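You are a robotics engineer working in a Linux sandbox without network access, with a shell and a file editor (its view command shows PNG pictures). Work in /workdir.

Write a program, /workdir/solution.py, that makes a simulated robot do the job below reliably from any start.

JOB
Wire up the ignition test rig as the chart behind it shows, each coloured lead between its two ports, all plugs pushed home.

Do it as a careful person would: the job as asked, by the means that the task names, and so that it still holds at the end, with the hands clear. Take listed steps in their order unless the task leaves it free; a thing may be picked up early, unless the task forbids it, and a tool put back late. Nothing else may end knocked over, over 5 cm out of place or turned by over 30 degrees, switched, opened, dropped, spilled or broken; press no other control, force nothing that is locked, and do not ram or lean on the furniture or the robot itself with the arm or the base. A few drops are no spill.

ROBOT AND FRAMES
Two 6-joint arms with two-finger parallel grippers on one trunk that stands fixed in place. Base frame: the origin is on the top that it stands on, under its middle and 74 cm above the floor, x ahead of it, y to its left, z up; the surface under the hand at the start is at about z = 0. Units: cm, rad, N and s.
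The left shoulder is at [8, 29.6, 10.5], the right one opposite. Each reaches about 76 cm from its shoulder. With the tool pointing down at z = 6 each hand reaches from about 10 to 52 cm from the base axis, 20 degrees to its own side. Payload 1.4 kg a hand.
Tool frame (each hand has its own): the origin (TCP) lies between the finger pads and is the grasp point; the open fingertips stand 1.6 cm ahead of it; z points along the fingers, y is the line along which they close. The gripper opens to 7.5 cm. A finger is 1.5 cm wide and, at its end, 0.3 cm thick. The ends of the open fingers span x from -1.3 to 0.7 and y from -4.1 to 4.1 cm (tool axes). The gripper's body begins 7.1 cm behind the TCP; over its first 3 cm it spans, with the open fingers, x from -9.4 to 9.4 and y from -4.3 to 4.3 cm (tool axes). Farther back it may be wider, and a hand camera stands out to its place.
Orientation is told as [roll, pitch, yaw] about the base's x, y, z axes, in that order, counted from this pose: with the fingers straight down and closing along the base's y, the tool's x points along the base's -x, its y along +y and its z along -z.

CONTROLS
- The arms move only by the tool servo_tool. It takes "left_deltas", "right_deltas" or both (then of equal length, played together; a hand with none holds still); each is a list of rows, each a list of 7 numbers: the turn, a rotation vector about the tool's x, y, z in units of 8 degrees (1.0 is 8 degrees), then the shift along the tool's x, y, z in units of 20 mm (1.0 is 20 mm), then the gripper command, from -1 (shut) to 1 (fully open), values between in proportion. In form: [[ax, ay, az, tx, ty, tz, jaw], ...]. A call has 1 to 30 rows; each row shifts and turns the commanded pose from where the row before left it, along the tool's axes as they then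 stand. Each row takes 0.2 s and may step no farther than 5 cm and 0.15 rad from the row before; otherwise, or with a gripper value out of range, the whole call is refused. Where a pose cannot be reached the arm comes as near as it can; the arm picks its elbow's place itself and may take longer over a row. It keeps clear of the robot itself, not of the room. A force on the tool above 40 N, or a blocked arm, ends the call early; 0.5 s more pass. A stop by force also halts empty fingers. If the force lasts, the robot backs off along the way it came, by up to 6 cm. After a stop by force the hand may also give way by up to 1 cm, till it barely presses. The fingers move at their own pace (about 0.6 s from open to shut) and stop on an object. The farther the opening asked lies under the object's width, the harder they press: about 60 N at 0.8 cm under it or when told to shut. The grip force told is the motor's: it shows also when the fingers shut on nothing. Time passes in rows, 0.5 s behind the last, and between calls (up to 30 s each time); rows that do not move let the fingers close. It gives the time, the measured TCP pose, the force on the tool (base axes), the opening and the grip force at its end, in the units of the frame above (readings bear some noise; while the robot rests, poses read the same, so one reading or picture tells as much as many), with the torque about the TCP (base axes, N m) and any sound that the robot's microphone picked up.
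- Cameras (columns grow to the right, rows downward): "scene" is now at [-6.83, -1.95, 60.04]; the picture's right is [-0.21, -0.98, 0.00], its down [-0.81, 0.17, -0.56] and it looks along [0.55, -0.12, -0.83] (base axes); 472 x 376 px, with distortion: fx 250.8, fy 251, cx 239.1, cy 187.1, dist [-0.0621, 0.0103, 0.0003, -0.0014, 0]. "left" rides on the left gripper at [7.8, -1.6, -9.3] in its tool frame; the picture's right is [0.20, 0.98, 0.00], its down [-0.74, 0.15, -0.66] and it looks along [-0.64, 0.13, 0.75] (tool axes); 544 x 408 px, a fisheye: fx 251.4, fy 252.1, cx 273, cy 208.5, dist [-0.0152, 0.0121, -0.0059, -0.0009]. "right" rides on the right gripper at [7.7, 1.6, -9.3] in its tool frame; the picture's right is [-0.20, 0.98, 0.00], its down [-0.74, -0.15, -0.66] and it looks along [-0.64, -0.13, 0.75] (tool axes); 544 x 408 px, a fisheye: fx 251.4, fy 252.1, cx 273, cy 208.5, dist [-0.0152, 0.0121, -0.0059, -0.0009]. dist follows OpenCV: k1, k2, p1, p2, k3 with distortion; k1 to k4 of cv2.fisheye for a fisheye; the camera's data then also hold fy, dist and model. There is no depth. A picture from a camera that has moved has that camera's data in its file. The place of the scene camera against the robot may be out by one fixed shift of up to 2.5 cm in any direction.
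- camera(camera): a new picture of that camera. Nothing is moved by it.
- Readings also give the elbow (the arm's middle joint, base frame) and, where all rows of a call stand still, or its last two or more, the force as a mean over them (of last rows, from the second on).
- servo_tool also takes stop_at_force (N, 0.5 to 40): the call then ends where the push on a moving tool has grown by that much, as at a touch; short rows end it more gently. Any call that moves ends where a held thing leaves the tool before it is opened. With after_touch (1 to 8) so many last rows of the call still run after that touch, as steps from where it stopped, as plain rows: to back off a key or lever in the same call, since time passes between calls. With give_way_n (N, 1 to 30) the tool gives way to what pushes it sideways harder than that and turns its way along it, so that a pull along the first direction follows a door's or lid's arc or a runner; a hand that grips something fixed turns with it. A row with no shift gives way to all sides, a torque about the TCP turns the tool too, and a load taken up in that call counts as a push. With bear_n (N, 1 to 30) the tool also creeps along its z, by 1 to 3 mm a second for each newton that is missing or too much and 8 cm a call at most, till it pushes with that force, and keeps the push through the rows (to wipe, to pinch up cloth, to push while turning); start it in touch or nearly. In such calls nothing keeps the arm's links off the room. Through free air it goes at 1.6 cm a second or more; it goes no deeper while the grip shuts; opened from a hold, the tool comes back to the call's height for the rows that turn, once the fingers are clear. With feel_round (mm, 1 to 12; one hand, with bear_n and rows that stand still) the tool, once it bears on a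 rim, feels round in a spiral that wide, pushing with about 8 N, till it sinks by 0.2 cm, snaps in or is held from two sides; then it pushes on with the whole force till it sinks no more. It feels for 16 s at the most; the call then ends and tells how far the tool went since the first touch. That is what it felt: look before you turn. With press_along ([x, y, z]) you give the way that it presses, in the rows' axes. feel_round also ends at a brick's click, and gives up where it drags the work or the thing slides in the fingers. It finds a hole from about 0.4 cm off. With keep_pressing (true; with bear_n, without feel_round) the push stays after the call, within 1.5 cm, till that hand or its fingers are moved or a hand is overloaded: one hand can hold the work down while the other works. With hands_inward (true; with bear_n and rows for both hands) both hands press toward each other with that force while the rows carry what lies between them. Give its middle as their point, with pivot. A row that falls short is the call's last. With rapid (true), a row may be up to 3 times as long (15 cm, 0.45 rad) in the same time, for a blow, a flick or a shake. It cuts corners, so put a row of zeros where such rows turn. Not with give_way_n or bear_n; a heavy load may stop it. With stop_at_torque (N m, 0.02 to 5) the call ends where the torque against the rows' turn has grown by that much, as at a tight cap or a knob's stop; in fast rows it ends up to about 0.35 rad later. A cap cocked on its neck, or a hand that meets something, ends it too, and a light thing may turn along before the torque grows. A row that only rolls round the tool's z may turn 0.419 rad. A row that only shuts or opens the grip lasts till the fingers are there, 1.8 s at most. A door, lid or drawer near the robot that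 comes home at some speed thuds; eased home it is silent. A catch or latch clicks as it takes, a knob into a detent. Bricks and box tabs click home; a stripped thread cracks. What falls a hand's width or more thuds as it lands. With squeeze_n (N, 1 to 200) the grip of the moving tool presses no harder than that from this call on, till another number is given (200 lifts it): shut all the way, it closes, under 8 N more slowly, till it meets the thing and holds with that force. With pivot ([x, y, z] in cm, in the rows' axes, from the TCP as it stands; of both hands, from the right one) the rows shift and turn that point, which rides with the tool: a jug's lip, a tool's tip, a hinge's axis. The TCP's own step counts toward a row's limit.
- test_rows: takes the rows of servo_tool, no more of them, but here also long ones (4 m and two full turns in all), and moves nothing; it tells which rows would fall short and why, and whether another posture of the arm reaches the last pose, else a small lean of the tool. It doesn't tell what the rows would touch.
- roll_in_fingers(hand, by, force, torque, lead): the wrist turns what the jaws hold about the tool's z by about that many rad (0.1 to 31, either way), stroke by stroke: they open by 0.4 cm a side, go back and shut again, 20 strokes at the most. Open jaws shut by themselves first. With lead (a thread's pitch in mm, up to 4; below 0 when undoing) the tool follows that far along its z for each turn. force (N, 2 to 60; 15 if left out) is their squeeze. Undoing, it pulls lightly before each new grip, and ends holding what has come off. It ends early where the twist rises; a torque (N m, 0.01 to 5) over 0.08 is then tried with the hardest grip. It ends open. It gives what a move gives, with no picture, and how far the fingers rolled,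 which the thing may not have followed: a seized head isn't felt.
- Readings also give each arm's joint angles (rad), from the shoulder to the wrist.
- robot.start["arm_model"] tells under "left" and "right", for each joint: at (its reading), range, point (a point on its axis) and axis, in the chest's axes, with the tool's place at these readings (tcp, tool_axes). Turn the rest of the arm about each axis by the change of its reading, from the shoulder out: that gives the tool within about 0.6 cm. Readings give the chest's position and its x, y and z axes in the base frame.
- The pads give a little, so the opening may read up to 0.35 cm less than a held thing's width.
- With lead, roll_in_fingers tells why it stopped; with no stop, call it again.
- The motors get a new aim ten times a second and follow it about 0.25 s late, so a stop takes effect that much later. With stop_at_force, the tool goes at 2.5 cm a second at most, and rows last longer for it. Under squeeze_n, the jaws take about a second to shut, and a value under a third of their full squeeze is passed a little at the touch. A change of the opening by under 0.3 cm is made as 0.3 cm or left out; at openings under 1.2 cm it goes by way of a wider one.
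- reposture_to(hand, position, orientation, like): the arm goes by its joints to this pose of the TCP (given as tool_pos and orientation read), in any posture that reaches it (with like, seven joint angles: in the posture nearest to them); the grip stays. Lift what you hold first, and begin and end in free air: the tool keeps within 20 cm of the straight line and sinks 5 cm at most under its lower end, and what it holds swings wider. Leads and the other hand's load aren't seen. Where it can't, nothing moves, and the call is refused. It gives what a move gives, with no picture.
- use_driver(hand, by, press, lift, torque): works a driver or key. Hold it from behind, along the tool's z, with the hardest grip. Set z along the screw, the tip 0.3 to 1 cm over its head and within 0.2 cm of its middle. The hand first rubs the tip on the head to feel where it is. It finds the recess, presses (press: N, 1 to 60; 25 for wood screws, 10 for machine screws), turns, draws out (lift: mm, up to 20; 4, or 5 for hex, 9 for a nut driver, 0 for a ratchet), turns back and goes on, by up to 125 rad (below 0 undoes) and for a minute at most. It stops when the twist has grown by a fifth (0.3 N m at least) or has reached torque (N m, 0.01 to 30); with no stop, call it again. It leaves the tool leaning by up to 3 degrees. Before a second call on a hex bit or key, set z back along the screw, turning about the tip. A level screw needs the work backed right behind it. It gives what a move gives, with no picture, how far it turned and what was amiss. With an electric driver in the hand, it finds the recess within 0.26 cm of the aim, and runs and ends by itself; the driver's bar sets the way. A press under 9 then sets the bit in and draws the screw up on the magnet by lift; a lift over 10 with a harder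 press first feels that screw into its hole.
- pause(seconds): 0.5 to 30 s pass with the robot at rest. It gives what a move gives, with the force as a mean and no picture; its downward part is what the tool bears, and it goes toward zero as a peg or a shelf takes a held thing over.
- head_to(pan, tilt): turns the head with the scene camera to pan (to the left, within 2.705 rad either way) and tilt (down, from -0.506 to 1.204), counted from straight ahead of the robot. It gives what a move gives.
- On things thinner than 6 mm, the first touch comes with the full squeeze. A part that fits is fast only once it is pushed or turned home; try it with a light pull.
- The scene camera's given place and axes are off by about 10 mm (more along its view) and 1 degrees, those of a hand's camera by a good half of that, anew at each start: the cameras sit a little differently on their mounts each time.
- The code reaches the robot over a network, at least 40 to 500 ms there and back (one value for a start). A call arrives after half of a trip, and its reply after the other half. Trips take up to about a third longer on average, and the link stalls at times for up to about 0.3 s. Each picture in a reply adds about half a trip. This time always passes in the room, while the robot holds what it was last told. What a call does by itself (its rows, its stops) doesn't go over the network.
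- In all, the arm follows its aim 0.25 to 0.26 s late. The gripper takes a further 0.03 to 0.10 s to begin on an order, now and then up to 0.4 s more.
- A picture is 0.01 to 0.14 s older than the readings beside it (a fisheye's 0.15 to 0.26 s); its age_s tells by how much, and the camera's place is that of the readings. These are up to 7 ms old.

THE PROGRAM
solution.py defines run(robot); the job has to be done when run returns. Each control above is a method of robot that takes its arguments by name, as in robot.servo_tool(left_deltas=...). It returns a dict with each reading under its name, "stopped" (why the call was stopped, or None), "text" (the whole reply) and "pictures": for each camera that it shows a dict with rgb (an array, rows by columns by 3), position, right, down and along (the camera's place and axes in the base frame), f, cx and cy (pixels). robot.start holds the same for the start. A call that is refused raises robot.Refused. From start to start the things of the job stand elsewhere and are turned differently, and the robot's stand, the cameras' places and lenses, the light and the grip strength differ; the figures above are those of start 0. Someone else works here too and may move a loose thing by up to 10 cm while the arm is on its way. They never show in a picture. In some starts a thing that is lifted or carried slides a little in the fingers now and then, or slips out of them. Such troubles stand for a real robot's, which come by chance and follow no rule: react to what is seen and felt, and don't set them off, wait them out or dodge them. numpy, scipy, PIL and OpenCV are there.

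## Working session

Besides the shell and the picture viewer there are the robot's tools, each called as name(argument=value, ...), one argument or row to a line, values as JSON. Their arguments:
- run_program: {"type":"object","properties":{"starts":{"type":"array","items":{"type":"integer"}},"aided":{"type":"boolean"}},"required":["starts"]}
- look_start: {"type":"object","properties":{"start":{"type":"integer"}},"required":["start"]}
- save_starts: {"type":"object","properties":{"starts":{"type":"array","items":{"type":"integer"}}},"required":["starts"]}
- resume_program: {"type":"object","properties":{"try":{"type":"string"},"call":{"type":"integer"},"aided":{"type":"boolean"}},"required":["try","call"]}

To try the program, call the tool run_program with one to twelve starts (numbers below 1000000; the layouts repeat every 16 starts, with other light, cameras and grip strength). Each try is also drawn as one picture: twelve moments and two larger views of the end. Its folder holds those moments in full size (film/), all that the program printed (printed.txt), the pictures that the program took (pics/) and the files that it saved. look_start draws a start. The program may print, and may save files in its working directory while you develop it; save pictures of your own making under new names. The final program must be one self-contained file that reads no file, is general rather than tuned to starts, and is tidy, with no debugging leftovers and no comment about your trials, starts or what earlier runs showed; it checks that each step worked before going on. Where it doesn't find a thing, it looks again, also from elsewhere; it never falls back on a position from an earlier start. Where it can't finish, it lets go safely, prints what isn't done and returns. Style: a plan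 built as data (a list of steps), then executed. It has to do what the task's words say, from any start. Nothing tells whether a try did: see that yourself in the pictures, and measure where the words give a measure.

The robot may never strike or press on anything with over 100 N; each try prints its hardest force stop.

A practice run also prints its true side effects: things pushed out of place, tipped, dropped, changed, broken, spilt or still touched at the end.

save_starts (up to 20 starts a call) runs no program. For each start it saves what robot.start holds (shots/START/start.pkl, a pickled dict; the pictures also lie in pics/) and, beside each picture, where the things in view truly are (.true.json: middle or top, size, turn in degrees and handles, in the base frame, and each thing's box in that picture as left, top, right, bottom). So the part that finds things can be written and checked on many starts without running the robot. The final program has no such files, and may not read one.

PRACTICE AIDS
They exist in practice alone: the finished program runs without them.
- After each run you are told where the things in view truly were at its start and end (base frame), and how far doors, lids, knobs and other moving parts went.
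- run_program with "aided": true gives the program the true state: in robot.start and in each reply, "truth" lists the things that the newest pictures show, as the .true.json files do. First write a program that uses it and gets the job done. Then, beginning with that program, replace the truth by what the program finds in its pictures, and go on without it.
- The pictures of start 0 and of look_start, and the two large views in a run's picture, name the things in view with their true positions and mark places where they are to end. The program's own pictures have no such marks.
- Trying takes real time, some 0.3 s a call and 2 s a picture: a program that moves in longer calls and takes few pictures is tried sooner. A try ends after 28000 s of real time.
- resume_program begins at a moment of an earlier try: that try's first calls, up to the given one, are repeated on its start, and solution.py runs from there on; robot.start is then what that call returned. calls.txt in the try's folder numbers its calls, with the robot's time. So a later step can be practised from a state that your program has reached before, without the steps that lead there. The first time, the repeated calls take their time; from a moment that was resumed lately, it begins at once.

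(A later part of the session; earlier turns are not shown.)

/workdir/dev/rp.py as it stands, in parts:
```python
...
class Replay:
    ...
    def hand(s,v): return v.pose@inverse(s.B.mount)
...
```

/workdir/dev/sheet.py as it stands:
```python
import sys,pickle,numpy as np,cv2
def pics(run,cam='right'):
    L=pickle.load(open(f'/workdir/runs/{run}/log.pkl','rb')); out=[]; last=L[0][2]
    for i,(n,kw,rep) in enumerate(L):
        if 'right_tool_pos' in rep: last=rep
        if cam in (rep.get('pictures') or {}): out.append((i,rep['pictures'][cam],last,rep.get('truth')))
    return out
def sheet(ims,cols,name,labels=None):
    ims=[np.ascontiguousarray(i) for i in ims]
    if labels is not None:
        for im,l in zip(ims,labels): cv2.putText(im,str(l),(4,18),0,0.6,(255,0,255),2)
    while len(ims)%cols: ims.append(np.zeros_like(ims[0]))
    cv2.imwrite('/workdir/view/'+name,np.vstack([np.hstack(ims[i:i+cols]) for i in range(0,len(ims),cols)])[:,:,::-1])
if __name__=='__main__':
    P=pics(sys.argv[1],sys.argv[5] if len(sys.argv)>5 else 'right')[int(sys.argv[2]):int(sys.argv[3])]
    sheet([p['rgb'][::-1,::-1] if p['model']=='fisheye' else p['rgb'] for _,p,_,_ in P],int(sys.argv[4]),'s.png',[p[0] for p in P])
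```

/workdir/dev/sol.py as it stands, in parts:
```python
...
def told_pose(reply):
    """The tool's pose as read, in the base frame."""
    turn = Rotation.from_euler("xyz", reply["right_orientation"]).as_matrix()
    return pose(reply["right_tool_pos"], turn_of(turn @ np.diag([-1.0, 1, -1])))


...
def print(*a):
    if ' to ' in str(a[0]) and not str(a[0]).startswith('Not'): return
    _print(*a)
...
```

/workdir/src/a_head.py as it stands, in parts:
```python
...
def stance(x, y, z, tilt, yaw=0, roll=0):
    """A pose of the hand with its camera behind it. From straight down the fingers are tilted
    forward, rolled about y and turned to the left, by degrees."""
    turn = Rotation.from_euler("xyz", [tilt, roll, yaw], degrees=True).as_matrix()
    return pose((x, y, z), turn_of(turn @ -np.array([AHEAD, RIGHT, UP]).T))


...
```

```bash
cd /workdir/src; cat b_view.py c_plug.py
```

```text
# ---------------------------------------------------------------- pictures

class View:
    """A picture with its lens. told is the camera's pose as read, in the base frame, and pose
    the best estimate of it in the rig frame."""

    def __init__(self, picture):
        self.fisheye = picture["model"] == "fisheye"
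        self.focal = np.array([picture["f"], picture["fy"]])
        self.centre = np.array([picture["cx"], picture["cy"]])
        self.dist = np.array(picture["dist"])
        axes = np.array([picture["right"], picture["down"], picture["along"]]).T
        self.told = pose(picture["position"], turn_of(axes))
        self.pose = self.told
        rgb = picture["rgb"].astype(np.float32)
        plain = rgb[(np.ptp(rgb, axis=2) < 0.3 * rgb.max(2)) & (rgb.min(2) > 50)]
        self.rgb = rgb / (np.median(plain, axis=0) if len(plain) else np.float32(128))
        self.layers = {}

    def lens(self, local):
        """The pixels of points in the camera's frame."""
        k, across = self.dist, np.hypot(local[..., 0], local[..., 1]) + 1e-9
        if self.fisheye:
            angle = np.arctan2(across, local[..., 2])
            square = np.minimum(angle, 1.3) ** 2
            radius = angle * (1 + square * (k[0] + square * (k[1] + square * (k[2] + square * k[3]))))
        else:
            radius = across / np.maximum(local[..., 2], across / 2)
            radius = radius * (1 + radius ** 2 * (k[0] + radius ** 2 * k[1]))
        return local[..., :2] * (radius / across)[..., None] * self.focal + self.centre

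    def pixels(self, points, camera=None):
        camera = self.pose if camera is None else camera
        return self.lens((points - camera[:3, 3]) @ camera[:3, :3])

    def shows(self, points, margin=0):
        """Whether points lie within the picture."""
        pixels, size = self.pixels(points), np.array(self.rgb.shape[1::-1])
        inside = np.all((pixels > margin) & (pixels < size - 1 - margin), -1)
        reach = size[0] / 2 - 6 - margin if self.fisheye else np.inf
        return inside & (np.linalg.norm(pixels - size / 2, axis=-1) < reach)

    def layer(self, colour):
        """How strongly each pixel has a colour, in units of the picture's usual brightness."""
        if colour not in self.layers:
            red, green, blue = np.moveaxis(self.rgb, 2, 0)
            self.layers[colour] = {
                "red": lambda: red - np.maximum(green, blue) - 0.5 * np.abs(green - blue),
                "yellow": lambda: np.minimum(red, green) - blue - 0.5 * np.abs(red - green),
                "green": lambda: green - np.maximum(red, blue),
                "blue": lambda: blue - 0.7 * red - 0.3 * green,
                "white": lambda: self.rgb.min(2),
                "bright": lambda: self.rgb.max(2),
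            }[colour]()
        return self.layers[colour]


def sample(image, pixels, outside=0.0):
    """An image's values at pixels that need not be whole."""
    return ndimage.map_coordinates(image, [pixels[..., 1], pixels[..., 0]], order=1, cval=outside)


def peak(values):
    """The index of the highest value along the last axis, refined by a parabola."""
    index = np.clip(values.argmax(-1), 1, values.shape[-1] - 2)[..., None]
    low, mid, high = (np.take_along_axis(values, index + i, -1)[..., 0] for i in (-1, 0, 1))
    return index[..., 0] + np.clip((high - low) / np.maximum(4 * mid - 2 * (low + high), 1e-9), -1, 1)


def outline(half, rounding, eyes, count):
    """Where a rounded box ends as seen from each of some eyes, in the box's frame: count points
    on each edge, their outward normals and weights, which are zero for edges that don't bound it."""
    corners, along = [], []
    for axis in range(3):
        spans = [[-1.0, 1.0]] * 3
        spans[axis] = (np.arange(count) + 0.5) * 2 / count - 1
        corners.append(grid(*spans))
        along.append(np.tile(np.eye(3)[axis], (4 * count, 1)))
    corners, along = np.vstack(corners), np.vstack(along)
    inner, sides = corners * (half - rounding), np.sign(corners) * (1 - along)
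    sight = unit(eyes[:, None] - inner)
    facing = sight * sides
    bounding = (facing.max(-1) > 0) & (facing.min(-1) < 0)
    normals = np.cross(along, sight)
    weights = bounding * np.linalg.norm(normals, axis=-1) * (along @ half)
    normals = unit(normals) * np.sign(np.sum(normals * sides, -1, keepdims=True))
    return inner + rounding * normals, normals, weights / weights.sum(1, keepdims=True)


def looked_up(view, image, cameras, points):
    """An image's values at points, for many poses of the camera among these points."""
    return sample(image, view.lens((points - cameras[:, None, :3, 3]) @ cameras[:, :3, :3]))


def rig_likeness(view):
    """A function that tells, for many poses of the camera, how well the rig's colours match."""
    bright = view.layer("bright")
    maps = {colour: np.clip(4 * view.layer(colour) / (bright + 0.2) - 0.5, 0, 1)
            for colour in ("red", "yellow", "blue")}
    maps["paper"] = np.clip(4 * view.layer("white") - 5, 0, 1)
    maps = {colour: cv2.GaussianBlur(image, (0, 0), 2) for colour, image in maps.items()}
    bench = grid(np.linspace(-32, 32, 12), [-3.0, -6.0], 0)

    def likeness(cameras):
        total = -2 * looked_up(view, maps["paper"], cameras, bench).mean(1)
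        for module in MODULES[2:]:
            half = np.array([module.width, MODULE_DEPTH, module.top - PLATE]) / 2
            middle = np.array([module.middle, half[1], PLATE + half[2]])
            points, normals, weights = outline(half, 0.2, cameras[:, :3, 3] - middle, 3)
            for offset, gain in ((-2.0, 0.5), (-0.7, 0.5), (0.7, -0.5)):
                values = looked_up(view, maps[module.colour], cameras, middle + points + offset * normals)
                total += gain * np.sum(weights * values, 1)
        return total
    return likeness


def poses(values):
    """Many poses from rows of a position and a rotation vector."""
    result = np.tile(np.eye(4), (len(values), 1, 1))
    result[:, :3, :3] = Rotation.from_rotvec(values[:, 3:6]).as_matrix()
    result[:, :3, 3] = values[:, :3]
    return result


def spot_rig(view):
    """The rig's rough pose in the base frame from its colours alone, or None."""
    likeness = rig_likeness(view)

    def score(values):
        full = np.zeros((len(values), 6))
        full[:, [0, 1, 5]] = values
        return likeness(inverse(poses(full)) @ view.told)

    trials = grid(np.arange(10, 70, 3.0), np.arange(-50, 50, 3.0), np.radians(np.arange(-180, 0, 9) + 45))
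    starts = trials[np.argsort(-score(trials))[:5]]
    best, value = max((climb(score, start, [2, 2, 0.1], 8, 120) for start in starts),
                      key=lambda found: found[1])
    note("rig", best, value)  #D
    return pose([*best[:2], 0], [0, 0, best[2]]) if value > 0.9 else None


def match_colours(view):
    """The camera's pose in the rig frame, from the rig's colours and a rough view.pose."""
    likeness, spread = rig_likeness(view), np.array([2.5, 2.5, 1.0, 0.05, 0.05, 0.07])

    def score(values):
        cameras = poses(values)
        cameras[:, :3, :3] = cameras[:, :3, :3] @ view.pose[:3, :3]
        cameras[:, :3, 3] += view.pose[:3, 3]
        return likeness(cameras) - 0.01 * np.sum(np.square(values / spread), 1)

    return nudged(view.pose, climb(score, np.zeros(6), spread, 20, 400)[0])


FACE_STEP = 0.05
Mark = namedtuple("Mark", "point pattern")


def face_patch(view, point, half_width, half_height):
    """The modules' fronts around a point as seen from straight ahead, with rows running up."""
    x, z = (FACE_STEP * np.arange(-half, half + 1) for half in (half_width, half_height))
    points = point + grid(z, x, 0)[:, [1, 2, 0]].reshape(len(z), len(x), 3)
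    return sample(view.layer("white"), view.pixels(points)).astype(np.float32)


def port_point(port):
    return np.array([PORTS[port], 0, PORT_HEIGHT])


def ring_mark(port):
    """A port as a mark: a bright ring around a dark hole."""
    radius = np.hypot(*np.mgrid[-13:14, -13:14]) * FACE_STEP
    front = 0.7 if port.startswith("KEY") else 0.15
    pattern = np.select([radius < 0.24, radius < 0.54], [0.0, 1.0], front).astype(np.float32)
    return Mark(port_point(port), cv2.GaussianBlur(pattern, (0, 0), 2))


def label_marks(view, module):
    """Pieces of the name that is printed low on a module, as marks."""
    count = int(module.width // 2.4)
    points = grid(module.middle + 2.2 * (np.arange(count) - (count - 1) / 2), 0, LABEL_HEIGHT)
    marks = [Mark(point, face_patch(view, point, 24, 15)) for point in points if view.shows(point, 25)]
    strokes = [np.abs(np.diff(mark.pattern)).mean() for mark in marks]
    return [mark for mark, amount in zip(marks, strokes) if amount > 0.3 * max(strokes)]


def find_mark(view, mark, reach):
    """The pixel of a mark within reach of where it is expected, or None."""
    sight = mark.point - view.pose[:3, 3]
    if sight[1] < 0.45 * np.linalg.norm(sight) or sight @ sight > 60 * sight[1]:
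        return None
    margin = int(reach / FACE_STEP)
    half_height, half_width = np.array(mark.pattern.shape) // 2
    patch = face_patch(view, mark.point, half_width + margin, half_height + margin)
    scores = cv2.matchTemplate(patch, mark.pattern, cv2.TM_CCOEFF_NORMED)
    row, column = np.unravel_index(scores.argmax(), scores.shape)
    if not 0.75 < scores[row, column] <= 1 or min(row, column) == 0 or max(row, column) == 2 * margin:
        return None
    shift = np.array([peak(scores[row]) - margin, 0, peak(scores[:, column]) - margin])
    return view.pixels(mark.point + FACE_STEP * shift)


def edge_near(image, pixels, normals, reach):
    """How far along each normal the image falls most steeply, and how steeply. In an image with
    colours any change counts."""
    lines = pixels[:, None] + np.arange(-reach - 1, reach + 1.1, 0.5)[:, None] * normals[:, None]
    profiles = np.array([sample(plane, lines, np.nan) for plane in cv2.split(image)])
    falls = np.nan_to_num(profiles[..., :-4] - profiles[..., 4:])
    falls = falls[0] if len(falls) == 1 else np.linalg.norm(falls, axis=0)
    return 0.5 * peak(falls) - reach, np.maximum(falls.max(1), 0)


def fit_edges(shapes, spread, reaches=(3, 2, 2)):
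    """The small change that lays outlines on their edges. Each shape is an image and a function of
    the change that gives the outline's pixels, pixels just outside of them and weights."""
    change = np.zeros(len(spread))
    for reach in reaches:
        edges = []
        for image, shape in shapes:
            pixels, outside, weights = shape(change)
            normals = unit(outside - pixels)
            offsets, falls = edge_near(image, pixels, normals, reach)
            usual = np.quantile(falls[weights > 0], 0.6) + 1e-6
            trust = np.sqrt(weights / weights.max()) * np.minimum(falls / usual, 1)
            edges.append((pixels + offsets[:, None] * normals, normals * trust[:, None]))

        def errors(values):
            gaps = np.concatenate([np.sum((shape(values)[0] - found) * normals, 1) / 0.6
                                   for (_, shape), (found, normals) in zip(shapes, edges)])
            return np.r_[np.sign(gaps) * np.sqrt(np.log1p(gaps ** 2)), values / spread]

        change = optimize.least_squares(errors, change, x_scale=spread, max_nfev=10).x
    return change


def plug_layer(view, colour):
    """An image that is high on things of a lead's colour, and a mask of them."""
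    if colour != "white":
        return view.layer(colour), view.layer(colour) > 0.2 * view.layer("bright") + 0.03
    white = view.layer("white")
    small = cv2.resize(white, None, fx=1 / 8, fy=1 / 8, interpolation=cv2.INTER_AREA)
    small = ndimage.median_filter(np.where(small < 0.5, 1, small), 9)
    bench = cv2.resize(small, white.shape[::-1]) + 0.05
    return np.maximum(white / bench - 0.8, 0), white > np.maximum(1.2 * bench, 0.8 * view.layer("bright"))


def top_outline(count):
    """The edges of a plug's top face, in the form of an outline seen from above."""
    points, normals, weights = outline(BODY, BODY_ROUNDING, np.array([[0, 0, 100.0]]), count)
    return points + BODY_ROUNDING * (0.7 * UP - 0.3 * normals), normals, weights


def plug_outline(view, plug):
    return outline(BODY, BODY_ROUNDING, place(inverse(plug), [view.pose[:3, 3]]), 8)


def sleeve_outline():
    """The upper half of the circle where the black sleeve meets the plug's body."""
    angles = np.linspace(0, np.pi, 10)
    normals = np.stack([np.cos(angles), 0 * angles, np.sin(angles)], -1)[None]
    return SLEEVE_RADIUS * normals - BODY[1] * AHEAD, normals, np.ones((1, len(angles)))


def refine_plug(view, plug, spread, *parts):
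    """A plug's pose with outlines laid on the edges of images; each part is an image followed by
    an outline. The spread of the pose is given in its own axes."""
    def shape(points, normals, weights):
        points, normals, weights = (each[weights > 0] for each in (points, normals, weights))

        def seen(change):
            moved = plug @ pose(change[:3], change[3:])
            return (*view.pixels(place(moved, [points, points + 0.1 * normals])), weights)
        return seen

    change = fit_edges([(image, shape(*lines)) for image, *lines in parts], np.array(spread))
    return plug @ pose(change[:3], change[3:])


def plug_likeness(view, mask, plugs, margin):
    """For many poses of a plug, how well a blurred mask fills its top and ends at its outline."""
    cameras = inverse(plugs) @ view.pose
    points, normals, weights = top_outline(4)
    inside = looked_up(view, mask, cameras, points - (margin - 0.15) * normals) @ weights[0]
    points, normals, weights = outline(BODY, BODY_ROUNDING, cameras[:, :3, 3], 4)
    return inside - np.sum(weights * looked_up(view, mask, cameras, points + margin * normals), 1)


def lying(values):
    """The poses of plugs on the bench, from rows of x, y and the turn from pointing at the rig."""
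    full = np.zeros((len(values), 6))
    full[:, [0, 1, 5]], full[:, 2] = values, BODY[2]
    return poses(full)


def tail_likeness(view, image, plug):
    """How much the plug's rear end looks like one: the black sleeve, then the lead."""
    def values(layer, *axes):
        return sample(layer, view.pixels(place(plug, grid(*axes))))

    bright = view.layer("bright")
    bench = np.median(values(bright, [-1.2, 1.2], [-1.7, -2.3], -0.6)) + 0.02
    dark = 1 - values(bright, [-0.15, 0.15], [-1.7, -2.0], 0.1).mean() / bench
    floor = np.median(values(image, [-1.5, 1.5], [-2, 0, 2], -0.6))
    body = values(image, 0, [-0.6, 0, 0.6], 0.6).mean() - floor
    lead = values(image, [-0.2, 0, 0.2], [-2.7, -3.0], 0).reshape(3, 2).max(0).mean() - floor
    return max(dark, -0.5) + np.clip(1.7 * lead / max(body, 0.05), 0, 1)


Sighting = namedtuple("Sighting", "pose pixel_size")


def spot_plugs(view, colour):
    """The plugs of a colour that lie on the bench before the rig."""
    image, mask = plug_layer(view, colour)
    x, y = np.arange(-55, 55, 0.25), np.arange(-40, -0.9, 0.25)
    points = grid(x, y, BODY[2]).reshape(len(x), len(y), 3)
    distances = np.linalg.norm(points - view.pose[:3, 3], axis=2)
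    pixel_sizes = distances / view.focal[0]
    depth = cv2.distanceTransform(mask.astype(np.uint8), cv2.DIST_L2, 5)
    in_view = view.shows(points, 8) & (view.pose[2, 3] > 0.3 * distances)
    thickness = sample(depth, view.pixels(points)) * pixel_sizes * in_view
    blobs, count = ndimage.label(thickness > 0.33 + 0.2 * pixel_sizes)
    thickest = ndimage.maximum(thickness, blobs, np.arange(count + 1))
    thickness = cv2.GaussianBlur(thickness, (0, 0), 1.5) * (blobs > 0) * (thickest[blobs] < 1.5)
    mask = cv2.GaussianBlur(mask.astype(np.float32), (0, 0), 0.7)
    found = []
    for _ in range(16):
        cell = np.unravel_index(thickness.argmax(), thickness.shape)
        if thickness[cell] <= 0:
            break
        thickness[np.linalg.norm(points - points[cell], axis=2) < 2.2] = 0

        def score(values, margin=0.15 + 0.7 * pixel_sizes[cell]):
            return plug_likeness(view, mask, lying(values), margin)

        around = np.array([-0.8, -0.4, 0, 0.4, 0.8])
        trials = grid(points[cell][0] + around, points[cell][1] + around, np.arange(12) * np.pi / 12)
        scores = score(trials)
        if scores.max() < 0.45:
            continue
        best, likeness = climb(score, trials[scores.argmax()], [0.25, 0.25, 0.15], 5, 64)
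        plug = lying(best[None])[0]
        parts = [(image, *plug_outline(view, plug))] + [(image, *top_outline(8))] * (colour == "white")
        plug = refine_plug(view, plug, [1, 1, 0.001, 0.001, 0.001, 0.3], *parts)
        ways = [plug, plug @ pose(turn=(0, 0, np.pi))]
        tails = [tail_likeness(view, image, way) for way in ways]
        plug = ways[int(np.argmax(tails))]
        note("   cand", colour, plug[:2, 3], np.degrees(turn_of(plug)[2]), likeness, tails)  #D
        if (likeness > 0.7 and max(tails) > max(0.9, min(tails) + 0.4)
                and view.shows(place(plug, grid([-0.6, 0.6], [-3, 2], 0))).all()):
            found.append(Sighting(plug, pixel_sizes[cell]))
    return found


def distinct(sightings):
    """Of the sightings of each plug, the sharpest."""
    kept = []
    for sighting in sorted(sightings, key=lambda each: each.pixel_size):
        if all(apart(sighting.pose, other.pose) > 1.3 for other in kept):
            kept.append(sighting)
    return kept


def match_plug(view, colour, guess, play):
    """The rough pose of a plug within play of guess (along it, upward and in pitch), or None."""
    layer = view.layer(colour)
    inside = place(guess, grid([-0.4, 0, 0.4], [-1.2, -0.6, 0, 0.6], [0, 0.5]))
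    level = np.quantile(sample(layer, view.pixels(inside)), 0.85)
    least = 0.3 if colour == "white" else 0.1
    mask = np.clip(5 * (cv2.GaussianBlur(layer, (0, 0), 0.7) / max(level, 0.1) - least), 0, 1)
    sleeve = grid([-0.12, 0.12], [-1.4, -1.7], 0.15)

    def moved(values):
        full = np.zeros((len(values), 6))
        full[:, 1:4] = values
        return guess @ poses(full)

    def score(values):
        plugs = moved(values)
        dark = 1 - looked_up(view, mask, inverse(plugs) @ view.pose, sleeve).mean(1)
        return (plug_likeness(view, mask, plugs, 0.17) + 0.5 * dark
                - 0.01 * np.sum(np.square(values / play), 1))

    best, likeness = climb(score, np.zeros(3), play, 8, 200)
    note("   match", colour, "level", level, "coarse", best[:2], np.degrees(best[2]), "like", likeness)  #D
    return moved(best[None])[0] if likeness > 0.7 else None


def find_held(view, colour, guess):
    """The pose of the plug between the fingers, or None. One finger hides its left side."""
    plug = match_plug(view, colour, guess, [0.03, 0.2, 0.08])
    if plug is None:
        return None
    points, normals, weights = plug_outline(view, plug)
    top = normals[..., 2] > 0.3
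    return refine_plug(view, plug, [0.03, 0.12, 0.2, 0.05, 0.005, 0.002],
                       (view.rgb, points, normals, weights * top),
                       (view.layer(colour), points, normals, weights * ~top * (normals[..., 0] > -0.5)),
                       (-view.layer("bright"), *sleeve_outline()))


def find_plugged(view, colour, guess):
    """The pose of the plug in a port, however far it is in, or None."""
    plug = match_plug(view, colour, guess, [0.4, 0.03, 0.02])
    if plug is None:
        return None
    return refine_plug(view, plug, [0.05, 0.3, 0.03, 0.02, 0.1, 0.02],
                       (view.layer(colour), *plug_outline(view, plug)))


def find_mount(views, mount):
    """The camera's pose against the fingers, from pictures in which they are wide open."""
    points, normals = [], []
    for corners, side in zip(FINGER_OUTLINES, (-1, 1)):
        for start, end, count in zip(corners, corners[1:], (10, 3, 2, 6, 8)):
            points += list(np.linspace(start, end, 2 * count + 1)[1::2])
            normals += [side * unit(np.cross(end - start, mount[:3, 3] - start))] * count
    points, normals, view = np.array(points), np.array(normals), views[0]
    dark = np.mean([-np.log(each.layer("bright") + 0.15) for each in views], 0)
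    blurred = cv2.GaussianBlur(dark, (0, 0), 1)

    def score(shifts):
        cameras = poses(np.c_[shifts, 0 * shifts]) @ mount
        inside, outside = (looked_up(view, blurred, cameras, points + offset * normals)
                           for offset in (-0.2, 0.2))
        return np.clip(inside - outside, -0.2, 0.5).mean(1)

    trials = grid(*[np.arange(-2.25, 2.3, 0.25)] * 3)
    shift, contrast = climb(score, trials[score(trials).argmax()], [0.15] * 3, 6, 100)
    if contrast < 0.25:
        raise Trouble("the fingers are not seen")
    rough = shifted(mount, shift)

    def shape(change):
        camera = nudged(rough, change)
        return view.pixels(points, camera), view.pixels(points + 0.1 * normals, camera), np.ones(len(points))

    change = fit_edges([(dark, shape)], np.repeat([0.5, 0.008], 3), (4, 2, 2))
    note("mount", shift, contrast, change[:3], np.degrees(change[3:]))  #D
    return nudged(rough, change)
```

```bash
cd /workdir/src; cat d_bear.py; cat debug.py 2>/dev/null || cat ../dev/debug.py; cat ../dev/x1.py ../dev/rp.py ../dev/mk.sh
```

```text
class Bearings:
    """Where the right hand truly is in the rig frame, learnt from what its camera sees of the rig.

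    The values are the rig's place and turn in the base frame, the errors of the six joint readings
    and the camera's error against the tool as read."""

    SPREAD = np.r_[5, 5, 0.2, np.radians([0.5, 0.7, 0.7, 1.5, 1.5, 2]), [0.7] * 3, np.radians([3] * 3)]
    PLAY = np.r_[[0.12] * 3, np.radians([0.3] * 3)]  # of the camera, from one picture to the next
    BLUR = 0.3  # px

    def __init__(self, arm, rig, mount):
        self.arm, self.told_mount, self.mount = arm, mount, mount
        self.prior = np.r_[rig[:2, 3], turn_of(rig)[2], np.zeros(12)]
        self.values = self.prior.copy()
        self.marks = [ring_mark(port) for port in PORTS]
        self.records = []

    def rig(self, values=None):
        x, y, turn = (self.values if values is None else values)[:3]
        return pose((x, y, 0), (0, 0, turn))

    def camera(self, told, jacobian, values):
        """The camera's pose in the rig frame for a pose of the tool as read."""
        tool = nudged(told, jacobian @ values[3:9])
        return inverse(self.rig(values)) @ tool @ pose(values[9:12], values[12:15]) @ self.told_mount

    def jacobian(self, told):
        return self.arm.forward(self.arm.solve(told)[0])[1]

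    def hand(self, told):
        """The hand's true pose in the rig frame for a pose of the tool as read."""
        return self.camera(told, self.jacobian(told), self.values) @ inverse(self.mount)

    def reading(self, hand):
        """The pose of the tool as read for a true pose of the hand in the rig frame."""
        told = self.rig() @ hand
        for _ in range(3):
            told = told @ inverse(self.hand(told)) @ hand
        return told

    def expect(self, view):
        """Give a picture of the hand's camera the pose that the readings suggest."""
        told = view.told @ inverse(self.told_mount)
        view.pose = self.camera(told, self.jacobian(told), self.values)

    def fix(self, view, reach=0.8, looseness=1.0):
        """Correct a picture's pose by the marks that it shows, and give those that agree."""
        seen = [(mark.point, find_mark(view, mark, reach)) for mark in self.marks]
        seen = [(point, pixel) for point, pixel in seen if pixel is not None]
        while seen:
            points, pixels = map(np.array, zip(*seen))

            def errors(change):
                gaps = view.pixels(points, nudged(view.pose, change)) - pixels
                return np.r_[gaps.ravel() / self.BLUR, change / self.PLAY / looseness]

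            result = optimize.least_squares(errors, np.zeros(6), x_scale=self.PLAY, loss="soft_l1", f_scale=2)
            misfits = np.linalg.norm(result.fun[:-6].reshape(-1, 2), axis=1) * self.BLUR
            if misfits.max() < 1.2:
                view.pose = nudged(view.pose, result.x)
                break
            del seen[misfits.argmax()]
        return seen

    def learn(self, view, seen):
        """Add the marks seen in a picture to what is known, and fit the values anew."""
        points, pixels = map(np.array, zip(*seen))
        sway = np.array([(view.pixels(points, nudged(view.pose, change)) - view.pixels(points)).ravel()
                         for change in np.diag(self.PLAY)])
        scatter = np.linalg.cholesky(sway.T @ sway + self.BLUR ** 2 * np.eye(pixels.size))
        told = view.told @ inverse(self.told_mount)
        self.records.append((view, told, self.jacobian(told), points, pixels, inverse(scatter)))

        def errors(values):
            gaps = [weights @ (view.pixels(points, self.camera(told, jacobian, values)) - pixels).ravel()
                    for view, told, jacobian, points, pixels, weights in self.records]
            return np.concatenate(gaps + [(values - self.prior) / self.SPREAD])

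        self.values = optimize.least_squares(errors, self.values, x_scale=self.SPREAD).x


# ---- dev only
import pickle as _pk, traceback as _tb, time as _time
NOTES=[]; LAST={}; LOG=[]; EXTRA=[]
def _f(x):
    if isinstance(x,(float,np.floating)): return '%.2f'%x
    if isinstance(x,(np.ndarray,list)) and len(x) and isinstance(x[0],(float,np.floating)): return '['+' '.join('%.2f'%v for v in x)+']'
    return str(x)
def note(*a): NOTES.append('%4d '%(len(LOG)-1)+' '.join(_f(x) for x in a))
def note_plug(colour,plug,job):
    rig=job.bearings.rig(); tr=[t for t in LOG[-1][2].get('truth') or [] if t['name']==colour+' plug']
    s=''
    if tr:
        c=place(plug,0.2*AHEAD); t=min(tr,key=lambda t:np.linalg.norm(place(inverse(rig),t['centre'])-c))
        s=['truth',place(inverse(rig),t['centre']),t['yaw'],t['tilt']]
    EXTRA.append((len(LOG)-1,colour,plug,job.held))
    note('   plug',plug[:3,3],np.degrees(turn_of(plug)),*s)
class _Log:
    def __init__(s,robot):
        s.r=robot; LOG.append(('start',{},robot.start)); s.start=robot.start; s.Refused=robot.Refused
    def __getattr__(s,name):
        def f(**kw):
            rep=getattr(s.r,name)(**kw); LOG.append((name,kw,rep))
            if 'right_tool_pos' in rep: LAST.update(rep)
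            return rep
        return f
_print=print
def print(*a):
    if ' to ' in str(a[0]) and not str(a[0]).startswith('Not'): return
    _print(*a)
_run=run; _Job=Job.__init__; JOBS=[]
def _init(self,robot): _Job(self,robot); JOBS.append(self)
Job.__init__=_init
def run(robot):
    t=_time.time()
    try: _run(_Log(robot))
    except Exception: print(_tb.format_exc()[-900:])
    finally:
        print('calls',len(LOG),'pics',sum(n=='camera' for n,_,_ in LOG),'clock',LAST.get('clock'),'real %.0f'%(_time.time()-t),'troubles',sum('TROUBLE' in n for n in NOTES))
        open('notes.txt','w').write('\n'.join(NOTES)+'\n')
        b=JOBS[0].bearings
        _pk.dump((LOG,EXTRA,b and dict(values=b.values,mount=b.mount,told_mount=b.told_mount,marks=[tuple(m) for m in b.marks])),open('log.pkl','wb'))
_plan=make_plan
def make_plan(): return _plan()[:10]+_plan()[-1:]
Job.TRIES=4
import sys,pickle,importlib
import sol
from sol import *
from sheet import sheet
np.set_printoptions(suppress=True,linewidth=200,precision=2)
class Replay:
    def __init__(s,run):
        s.L,s.X,b=pickle.load(open(f'/workdir/runs/{run}/log.pkl','rb'))
        s.B=Bearings(Kinematics(s.L[0][2]),np.eye(4),b['told_mount']); s.B.values=b['values']; s.B.mount=b['mount']; s.B.marks=[Mark(*m) for m in b['marks']]
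        s.notes=open(f'/workdir/runs/{run}/notes.txt').read().split('\n')
    def view(s,i):
        v=View(s.L[i][2]['pictures']['right']); s.B.expect(v); v.seen=s.B.fix(v); return v
    def hand(s,v): return v.pose@inverse(s.B.mount)
def show(v): return (np.clip(v.rgb/2,0,1)**.8*255).astype(np.uint8)
def crop(v,point,half=45,z=4,plugs=(),im=None):
    c=np.round(v.pixels(np.array(point,float))).astype(int); im=show(v) if im is None else im
    if im.ndim==2: im=np.repeat((np.clip(im,0,1)*255).astype(np.uint8)[...,None],3,2)
    im=cv2.getRectSubPix(im,(2*half+1,2*half+1),tuple(map(float,c))); im=cv2.resize(im,None,fx=z,fy=z,interpolation=cv2.INTER_CUBIC)
    for p,col in zip(plugs,[(255,0,255),(0,255,255),(0,255,0)]):
        pts,n,w=outline(BODY,BODY_ROUNDING,place(inverse(p),[v.pose[:3,3]]),5); pts=np.vstack([pts[0][w[0]>0],[[0,2.7,0],[0,-1.3,0],[0,-2.3,0]]])
        for q in v.pixels(place(p,pts)): cv2.circle(im,tuple(np.round((q-c+half+.5)*z-.5).astype(int)),1,col,-1)
    return im[::-1,::-1]
if __name__=='__main__':
    R=Replay(sys.argv[1]); ids=[int(x) for x in sys.argv[2].split(',')]
    ims=[]
    for i in ids:
        v=R.view(i); im=show(v).copy()
        for p,q in v.seen: cv2.circle(im,tuple(np.round(q).astype(int)),3,(255,0,255),1)
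        ims.append(im[::-1,::-1])
    sheet(ims,min(3,len(ims)),'s.png',ids)
#!/bin/bash
# mk.sh [dev|final] [extra file]
cd /workdir/src; cat [a-z]_*.py ../dev/debug.py $2 > /workdir/dev/sol.py
if [ "$1" = dev ]; then cp /workdir/dev/sol.py /workdir/solution.py; fi
if [ "$1" = final ]; then cat [a-z]_*.py | grep -v '#D$' > /workdir/solution.py; fi
```

View /workdir/start0/pics/000_scene.png

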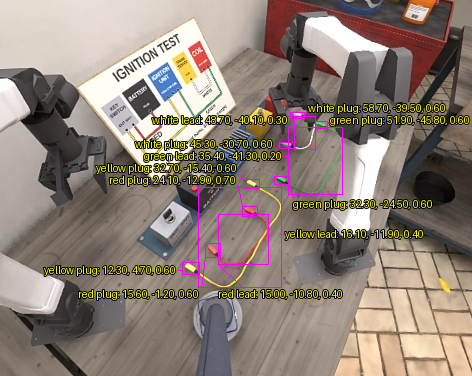

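```bash
cd /workdir/runs; grep -v -E "settle|look |cand|match|survey" 015_start8/notes.txt | awk '$1>=425' | cut -c1-260 | head -70
```

```text
 430 PICK yellow [-36.35 -6.34] 1.66 grip [25  0 20]
 431    plug [-36.32 -6.28 0.60] [-0.00 0.00 0.89] truth [-34.93 -4.93 0.60] -45.00 90
 433       touch 4 0.31 stopped in row 9 (right hand): the force on the tool changed by as much as was asked; the commanded pose now lies on the row's line, as far along as the tool got [0.40 2.00 1.50]
 435       touch 8 0.29 stopped in row 3 (right hand): the force on the tool changed by as much as was asked; the commanded pose now lies on the row's line, as far along as the tool got [0.30 -1.60 0.30]
 437 closed 1.12
 437    held 25.07 -0.39 -0.20
 437 TROUBLE the plug has to be taken anew
 449 LAY -23.50 -8.00 25.07
 452       touch 4 -0.01 stopped in row 8 (right hand): the force on the tool changed by as much as was asked; the commanded pose now lies on the row's line, as far along as the tool got [-0.30 0.30 0.30]
 459 INSPECT yellow KEY OUT None
 464 PICK yellow [-22.94 -7.40] -17.95 grip [40  0  0]
 467    plug [-22.63 -7.32 0.60] [-0.00 -0.00 -17.07] truth [-21.44 -6.43 0.70] -61.00 85
 469       touch 4 0.31 stopped in row 9 (right hand): the force on the tool changed by as much as was asked; the commanded pose now lies on the row's line, as far along as the tool got [0.50 -0.20 -0.30]
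 471       touch 8 0.30 stopped in row 3 (right hand): the force on the tool changed by as much as was asked; the commanded pose now lies on the row's line, as far along as the tool got [-1.60 -1.00 0.10]
 473 closed 1.12
 473    held 40.12 -0.44 -0.12
 476    plug [-30.81 -5.67 5.15] [-15.62 -0.28 0.18] truth [-29.48 -4.64 5.20] -45.00 84
 476 probe 0.00 0.00
 477    held 55.34 -0.17 -0.31
 478 STOP ["right hand out of reach, approached as far as the arm can: row 1 (row 1: the arm would meet the robot's body; short by 0.9 cm and 0.035 rad)"]
 478 TROUBLE the arm was stopped
 482 LAY -31.00 -10.00 40.00
 485       touch 4 -0.11 stopped in row 9 (right hand): the force on the tool changed by as much as was asked; the commanded pose now lies on the row's line, as far along as the tool got [-0.70 1.20 -0.20]
 492 INSPECT yellow KEY OUT None
 500 PICK yellow [-31.00 -9.17] -1.65 grip [40  0  0]
 501    plug [-30.99 -8.82 0.60] [-0.00 -0.00 -2.58] truth [-29.80 -7.89 0.60] -47.00 90
 504       touch 4 1.12 None [0.20 -1.10 2.20]
 506       touch 8 1.16 None [0.90 -0.70 0.40]
 507 TROUBLE something is under the fingers
 512 INSPECT yellow KEY OUT None
 520 PICK yellow [-31.00 -9.18] -1.39 grip [40  0  0]
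 521    plug [-31.00 -8.98 0.60] [-0.00 -0.00 -3.15] truth [-29.80 -7.89 0.60] -47.00 90
 528       touch 4 1.16 None [0.20 0.60 0.90]
 530       touch 8 1.21 None [-0.50 -0.70 1.70]
 531 TROUBLE something is under the fingers
 536 INSPECT yellow KEY OUT None
 544 TROUBLE the port is out of reach
 552 TROUBLE the port is out of reach
 560 TROUBLE the port is out of reach
 568 TROUBLE the port is out of reach
 576 TROUBLE the port is out of reach
 579 STOP ['right hand out of reach, approached as far as the arm can: row 4 (row 4: joint 4 at its end (1 is at the shoulder); short by 1.3 cm and 0.0 rad)']
```

```bash
cd /workdir/runs; grep -v -E "settle|look |cand|match" 015_start5/notes.txt | awk '$1<30 || ($1>=200 && $1<470)' | grep -v " push" | cut -c1-230 | head -90
```

```text
   0 rig [37.32 -12.28 -0.77] 1.48
   3 survey (9, -12, 13.5, 15) 6
   6 survey (22, -10, 13, 20, -20) 5
   9 survey (26, -7, 9, 40) 5
  12 survey (14, -7, 9, 40) 6
  15 survey (0, -7, 9, 40) 6
  18 survey (-4, -12, 14, 10) 6
  21 survey (-16, -7, 9, 40) 6
  24 survey (-20, -10, 14, 10, 20) 4
  27 survey (-27, -6, 9, 35) 4
  27 mount [0.21 0.03 0.01] 0.50 [0.03 0.04 -0.21] [0.26 0.29 0.03]
  27 values [38.39 -11.21] [-44.28 0.02 0.21 -0.08 -1.16 -1.73 0.12] [0.21 0.03 -0.49] [1.16 0.33 0.21]
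  27 marks 26
 201 INSPECT red KEY BATT None
 209 PICK red [-28.10 -11.27] -10.84 grip [25  0  0]
 210    plug [-27.90 -11.07 0.60] [-0.00 -0.00 -10.01] truth [-28.15 -11.51 0.60] -55.00 90
 213       touch 4 1.52 stopped in row 3 (right hand): the force on the tool changed by as much as was asked; the commanded pose now lies on the row's line, as far along as the tool got [0.20 0.70 -0.80]
 215       touch 8 0.42 stopped in row 10 (right hand): the force on the tool changed by as much as was asked; the commanded pose now lies on the row's line, as far along as the tool got [0.00 0.40 0.90]
 217 closed 1.09
 217    held 24.98 -0.49 0.24
 217 TROUBLE the plug has to be taken anew
 219 LAY -27.00 -8.00 24.98
 222       touch 4 -0.08 stopped in row 9 (right hand): the force on the tool changed by as much as was asked; the commanded pose now lies on the row's line, as far along as the tool got [-0.30 -0.10 0.20]
 229 INSPECT red KEY BATT None
 237 PICK red [-26.81 -7.98] -10.88 grip [25  0  0]
 238    plug [-26.67 -7.90 0.60] [-0.00 -0.00 -10.81] truth [-26.84 -8.28 0.60] -56.00 90
 240       touch 4 0.34 stopped in row 8 (right hand): the force on the tool changed by as much as was asked; the commanded pose now lies on the row's line, as far along as the tool got [-0.20 0.10 1.00]
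 242       touch 8 0.34 stopped in row 3 (right hand): the force on the tool changed by as much as was asked; the commanded pose now lies on the row's line, as far along as the tool got [-0.10 0.00 1.50]
 244 closed 1.12
 244    held 25.07 -0.30 -0.20
 244 TROUBLE the plug has to be taken anew
 246 LAY -27.00 -8.00 25.07
 249       touch 4 -0.06 stopped in row 9 (right hand): the force on the tool changed by as much as was asked; the commanded pose now lies on the row's line, as far along as the tool got [0.00 1.10 0.60]
 256 INSPECT red KEY BATT None
 264 PICK red [-26.79 -7.80] -9.32 grip [25  0  0]
 265    plug [-26.66 -7.72 0.60] [-0.00 -0.00 -9.49] truth [-26.91 -8.06 0.60] -54.00 90
 268       touch 4 0.32 stopped in row 8 (right hand): the force on the tool changed by as much as was asked; the commanded pose now lies on the row's line, as far along as the tool got [-0.80 1.10 1.30]
 270       touch 8 0.31 stopped in row 3 (right hand): the force on the tool changed by as much as was asked; the commanded pose now lies on the row's line, as far along as the tool got [-0.70 -0.50 0.70]
 272 closed 1.12
 272    held 25.33 -0.50 -0.27
 272 TROUBLE the plug has to be taken anew
 274 LAY -27.00 -8.00 25.33
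 277       touch 4 0.05 stopped in row 9 (right hand): the force on the tool changed by as much as was asked; the commanded pose now lies on the row's line, as far along as the tool got [-0.70 -0.30 1.90]
 284 INSPECT red KEY BATT None
 291 PICK red [-26.72 -7.67] -8.78 grip [40 10  0]
 292    plug [-26.61 -7.50 0.60] [-0.00 -0.00 -8.86] truth [-26.77 -7.92 0.60] -54.00 90
 295       touch 4 0.90 None [0.30 -0.60 1.10]
 297       touch 8 0.91 None [0.10 -1.80 1.10]
 298 TROUBLE something is under the fingers
 303 INSPECT red KEY BATT None
 306 INSPECT red BATTERY PLUS None
 314 PICK red [-11.40 -12.89] -9.43 grip [25  0  0]
 315    plug [-11.48 -12.85 0.60] [-0.00 -0.00 -9.92] truth [-11.70 -13.34 0.60] -54.00 90
 322       touch 4 0.31 stopped in row 18 (right hand): the force on the tool changed by as much as was asked; the commanded pose now lies on the row's line, as far along as the tool got [-2.10 0.20 0.70]
 323 STOP ["right hand out of reach, approached as far as the arm can: row 1 (row 1: the arm would meet the robot's body; short by 1.5 cm and 0.0 rad)", 'stopped in row 2 (right hand): the force on the tool passed its limit at 47 
 323 TROUBLE the arm was stopped
 328 INSPECT red BATTERY PLUS None
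 336 PICK red [-11.41 -12.90] -9.61 grip [25  0  0]
 337    plug [-11.45 -12.78 0.60] [-0.00 -0.00 -9.66] truth [-11.70 -13.34 0.60] -54.00 90
 339       touch 4 0.33 stopped in row 10 (right hand): the force on the tool changed by as much as was asked; the commanded pose now lies on the row's line, as far along as the tool got [-1.70 -1.90 1.80]
 341       touch 8 0.32 stopped in row 3 (right hand): the force on the tool changed by as much as was asked; the commanded pose now lies on the row's line, as far along as the tool got [0.00 -0.40 0.80]
 343 closed 1.12
 343    held 25.04 -0.43 -0.22
 343 TROUBLE the plug has to be taken anew
 345 LAY -16.00 -8.00 25.04
 348       touch 4 -0.07 stopped in row 8 (right hand): the force on the tool changed by as much as was asked; the commanded pose now lies on the row's line, as far along as the tool got [-0.80 -2.70 1.40]
 355 INSPECT red BATTERY PLUS None
 360 PICK red [-16.00 -7.74] 7.29 grip [40  0  0]
 361    plug [-16.03 -7.64 0.60] [-0.00 -0.00 6.66] truth [-16.23 -8.13 0.60] -38.00 90
 363       touch 4 0.22 stopped in row 9 (right hand): the force on the tool changed by as much as was asked; the commanded pose now lies on the row's line, as far along as the tool got [-0.50 -2.00 1.90]
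 365 closed 1.09
 365    held 40.32 -0.46 -0.30
 368    plug [-16.00 -5.64 5.24] [-1.04 0.09 0.26] truth [-16.13 -6.08 5.20] -45.00 90
 368 probe 0.00 0.00
 369    held 41.08 -0.31 -0.42
 371    plug [-15.97 -3.46 4.22] [0.08 -0.22 -0.17] truth [-16.11 -3.81 4.10] -45.00 91
 371    held 40.85 -0.23 -0.44
 374    plug [-15.88 -3.05 4.18] [-0.36 -0.09 -0.07] truth [-16.03 -3.32 4.10] -45.00 91
 376       in 0.20 [0.03 -0.13 -0.06] [-0.50 -0.09 -0.20]
 377       in 0.60 [0.05 -0.51 -0.05] [-0.88 -0.32 0.07]
 380    plug [-16.04 -1.99 4.25] [-0.03 -0.35 -0.04] truth [-16.09 -2.26 4.20] -45.00 91
 390    plug [-15.96 -1.31 4.23] [0.18 -0.97 -0.81] truth [-16.15 -1.62 4.20] -45.00 90
 390 INSPECT red BATTERY PLUS 0.01
 393 INSPECT yellow KEY OUT None
 404 PICK yellow [-19.00 -5.11] -44.36 grip [40  0  0]
 405    plug [-18.75 -5.07 0.60] [-0.00 -0.00 -43.51] truth [-19.03 -5.55 0.70] -88.00 87
 407       touch 4 0.30 stopped in row 10 (right hand): the force on the tool changed by as much as was asked; the commanded pose now lies on the row's line, as far along as the tool got [-0.80 -0.50 1.10]
 409       touch 8 0.29 stopped in row 3 (right hand): the force on the tool changed by as much as was asked; the commanded pose now lies on the row's line, as far along as the tool got [-0.80 1.30 -0.10]
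 411 closed 1.09
 411    held 40.48 -0.34 -0.16
```

```bash
cd /workdir/dev; cat > t1.py <<'E'
import sys
from rp import *
R=Replay(sys.argv[1])
for i in eval(sys.argv[2]):
    n,kw,rep=R.L[i]
    if n=='camera': print(i,'camera'); continue
    rows=kw.get('right_deltas')
    s=''
    if 'right_tool_pos' in rep:
        h=R.B.hand(told_pose(rep)); e=Rotation.from_matrix(h[:3,:3]@np.linalg.inv(stance(0,0,0,0)[:3,:3])).as_euler('xyz',degrees=True)
        s=f"{h[:3,3]} {e.round(0)} q={np.array(rep['right_joint angles'])[[0,1,3,4,5,6]]}"
    t=[l for l in rep['text'].split('\n') if not any(l.startswith(k) for k in ('left_','right_','clock','chest','head'))]
    print(i,n,len(rows) if rows else '',{k:v for k,v in kw.items() if k!='right_deltas'},s,' | '.join(t)[:int(sys.argv[3]) if len(sys.argv)>3 else 200])
E
python3 t1.py 015_start8 'list(range(474,484))+list(range(497,512))+list(range(536,545))+[577,578,579]' 330; grep -E "^ (50[1-6]|47[5-8]) " ../runs/015_start8/notes.txt | cut -c1-150
```

```text
474 test_rows 5 {}  every row is in reach
475 servo_tool 12 {} [-30.91  -6.66   6.65] [40. -0.  0.] q=[ 1.49 -0.11  2.25  0.35  2.02  0.53] right joints allow a turn about the tool's z of: [0.175, -1.571]
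476 camera
477 servo_tool 7 {} [-31.13  -5.53   5.64] [52.  0. -0.] q=[ 1.54 -0.14  2.44  0.01  2.16  0.48] right joints allow a turn about the tool's z of: [0.0, -1.396]
478 servo_tool 3 {} [-31.12  -5.54   5.64] [52.  0. -0.] q=[ 1.54 -0.14  2.44  0.01  2.16  0.48] right hand out of reach, approached as far as the arm can: row 1 (row 1: the arm would meet the robot's body; short by 0.9 cm and 0.035 rad) | right joints allow a turn about the tool's z of: [0.0, -1.396]
479 test_rows 5 {}  right hand would fall short: row 4, 5 (row 4: the arm would meet the robot's body; short by 0.8 cm and 0.0 rad; no clear posture reaches the last pose from here; it does with the tool turned by [-0.192, 0.175, 0.0] rad about the base axes)
480 test_rows 5 {}  right hand would fall short: row 4, 5 (row 4: the arm would meet the robot's body; short by 1.3 cm and 0.0 rad; no clear posture reaches the last pose from here; it does with the tool turned by [-0.035, 0.227, 0.14] rad about the base axes)
481 test_rows 5 {}  every row is in reach
482 servo_tool 10 {} [-30.99 -10.01   4.17] [40. -0.  0.] q=[ 1.58 -0.16  2.4   0.29  2.07  0.61] right joints allow a turn about the tool's z of: [0.175, -1.047]
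483 camera
497 servo_tool 9 {} [-30.07  -9.84  12.13] [5. 0. 0.] q=[1.33 0.16 1.66 1.17 1.64 0.49] right joints allow a turn about the tool's z of: [1.571, -2.618]
498 camera
499 test_rows 6 {}  every row is in reach
500 servo_tool 9 {} [-31.14 -10.23   6.06] [40.  0. -2.] q=[ 1.59 -0.19  2.34  0.39  2.09  0.65] right joints allow a turn about the tool's z of: [0.175, -1.047]
501 camera
502 servo_tool 4 {} [-31.13 -10.13   3.49] [40. -0. -2.] q=[ 1.59 -0.13  2.4   0.29  2.09  0.67] right joints allow a turn about the tool's z of: [0.175, -0.873]
503 servo_tool 3 {} [-31.02  -9.99   3.24] [40.  0. -3.] q=[ 1.59 -0.13  2.41  0.27  2.1   0.67] right joints allow a turn about the tool's z of: [0.175, -0.873]
504 servo_tool 10 {'stop_at_force': 4} [-31.03  -9.94   2.87] [40.  0. -3.] q=[ 1.59 -0.12  2.42  0.24  2.1   0.67] right joints allow a turn about the tool's z of: [0.0, -0.873]
505 servo_tool 3 {} [-31.08  -9.97   4.38] [40.  0. -3.] q=[ 1.59 -0.15  2.38  0.32  2.1   0.67] right joints allow a turn about the tool's z of: [0.175, -1.047]
506 servo_tool 16 {'stop_at_force': 8} [-31.17 -10.05   2.91] [40.  0. -3.] q=[ 1.59 -0.12  2.42  0.25  2.1   0.67] right joints allow a turn about the tool's z of: [0.0, -0.873]
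507 servo_tool 4 {} [-31.2   -9.94   6.05] [40.  0. -3.] q=[ 1.59 -0.18  2.33  0.39  2.1   0.67] right joints allow a turn about the tool's z of: [0.175, -1.047]
508 servo_tool 5 {} [-31.29  -9.93  10.1 ] [40.  0. -3.] q=[ 1.59 -0.22  2.2   0.57  2.1   0.67] right joints allow a turn about the tool's z of: [0.349, -1.396]
509 servo_tool 3 {} [-31.23  -9.86  10.62] [40.  0. -3.] q=[ 1.59 -0.22  2.18  0.59  2.1   0.67] right joints allow a turn about the tool's z of: [0.349, -1.396]
510 test_rows 4 {}  every row is in reach
511 servo_tool 8 {} [-31.3   -5.98  14.16] [10.  0.  0.] q=[1.32 0.24 1.47 1.2  1.68 0.49] right joints allow a turn about the tool's z of: [1.571, -2.618]
536 camera
537 test_rows 7 {}  right hand would fall short: row 1, 2 (row 1: joint 4 at its end (1 is at the shoulder); short by 1.9 cm and 0.0 rad; another posture of the arm reaches the last pose)
538 test_rows 8 {}  right hand would fall short: row 1 (row 1: joint 4 at its end (1 is at the shoulder); short by 1.9 cm and 0.0 rad; another posture of the arm reaches the last pose)
539 test_rows 6 {}  right hand would fall short: row 1 (row 1: joint 4 at its end (1 is at the shoulder); short by 1.9 cm and 0.0 rad; another posture of the arm reaches the last pose)
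540 test_rows 9 {}  right hand would fall short: row 1 (row 1: joint 4 at its end (1 is at the shoulder); short by 1.9 cm and 0.0 rad; another posture of the arm reaches the last pose)
541 test_rows 6 {}  right hand would fall short: row 1 (row 1: joint 4 at its end (1 is at the shoulder); short by 1.9 cm and 0.0 rad; another posture of the arm reaches the last pose)
542 test_rows 9 {}  right hand would fall short: row 1 (row 1: joint 4 at its end (1 is at the shoulder); short by 1.9 cm and 0.0 rad; another posture of the arm reaches the last pose)
543 test_rows 6 {}  right hand would fall short: row 1 (row 1: joint 4 at its end (1 is at the shoulder); short by 1.9 cm and 0.0 rad; another posture of the arm reaches the last pose)
544 test_rows 8 {}  right hand would fall short: row 1 (row 1: joint 4 at its end (1 is at the shoulder); short by 1.9 cm and 0.0 rad; another posture of the arm reaches the last pose)
577 test_rows 7 {}  right hand would fall short: row 1, 2 (row 1: joint 4 at its end (1 is at the shoulder); short by 1.9 cm and 0.0 rad; another posture of the arm reaches the last pose)
578 test_rows 8 {}  right hand would fall short: row 1 (row 1: joint 4 at its end (1 is at the shoulder); short by 1.9 cm and 0.0 rad; another posture of the arm reaches the last pose)
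579 servo_tool 8 {} [-31.38  -5.84  21.61] [11.  0.  0.] q=[1.33 0.33 1.05 1.53 1.69 0.49] right hand out of reach, approached as far as the arm can: row 4 (row 4: joint 4 at its end (1 is at the shoulder); short by 1.3 cm and 0.0 rad) | right joints allow a turn about the tool's z of: [1.571, -2.618]
 476    look 6 [0.01 0.03 -0.23] [-0.29 -0.13 0.16]
 476    match yellow level 0.34 coarse [-0.02 0.15] -11.75 like 1.11
 476    plug [-30.81 -5.67 5.15] [-15.62 -0.28 0.18] truth [-29.48 -4.64 5.20] -45.00 84
 476 probe 0.00 0.00
 477    held 55.34 -0.17 -0.31
 478 STOP ["right hand out of reach, approached as far as the arm can: row 1 (row 1: the arm would meet the robot's body; short by 0.9 cm and 0.035 ra
 478 TROUBLE the arm was stopped
 501    look 6 [0.00 0.05 -0.14] [-0.19 -0.07 0.13]
 501    cand yellow [-30.99 -8.82] -2.58 0.90 [1.62 -0.35]
 501    plug [-30.99 -8.82 0.60] [-0.00 -0.00 -2.58] truth [-29.80 -7.89 0.60] -47.00 90
 502       settle [-0.09 -0.16 0.14] [-0.37 -0.12 0.32] trim [0.14 -0.09 -0.09]
 503       settle [0.03 -0.02 -0.10] [0.16 0.05 -0.04] trim [0.14 -0.05 0.01]
 504       touch 4 1.12 None [0.20 -1.10 2.20]
 506       touch 8 1.16 None [0.90 -0.70 0.40]
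```

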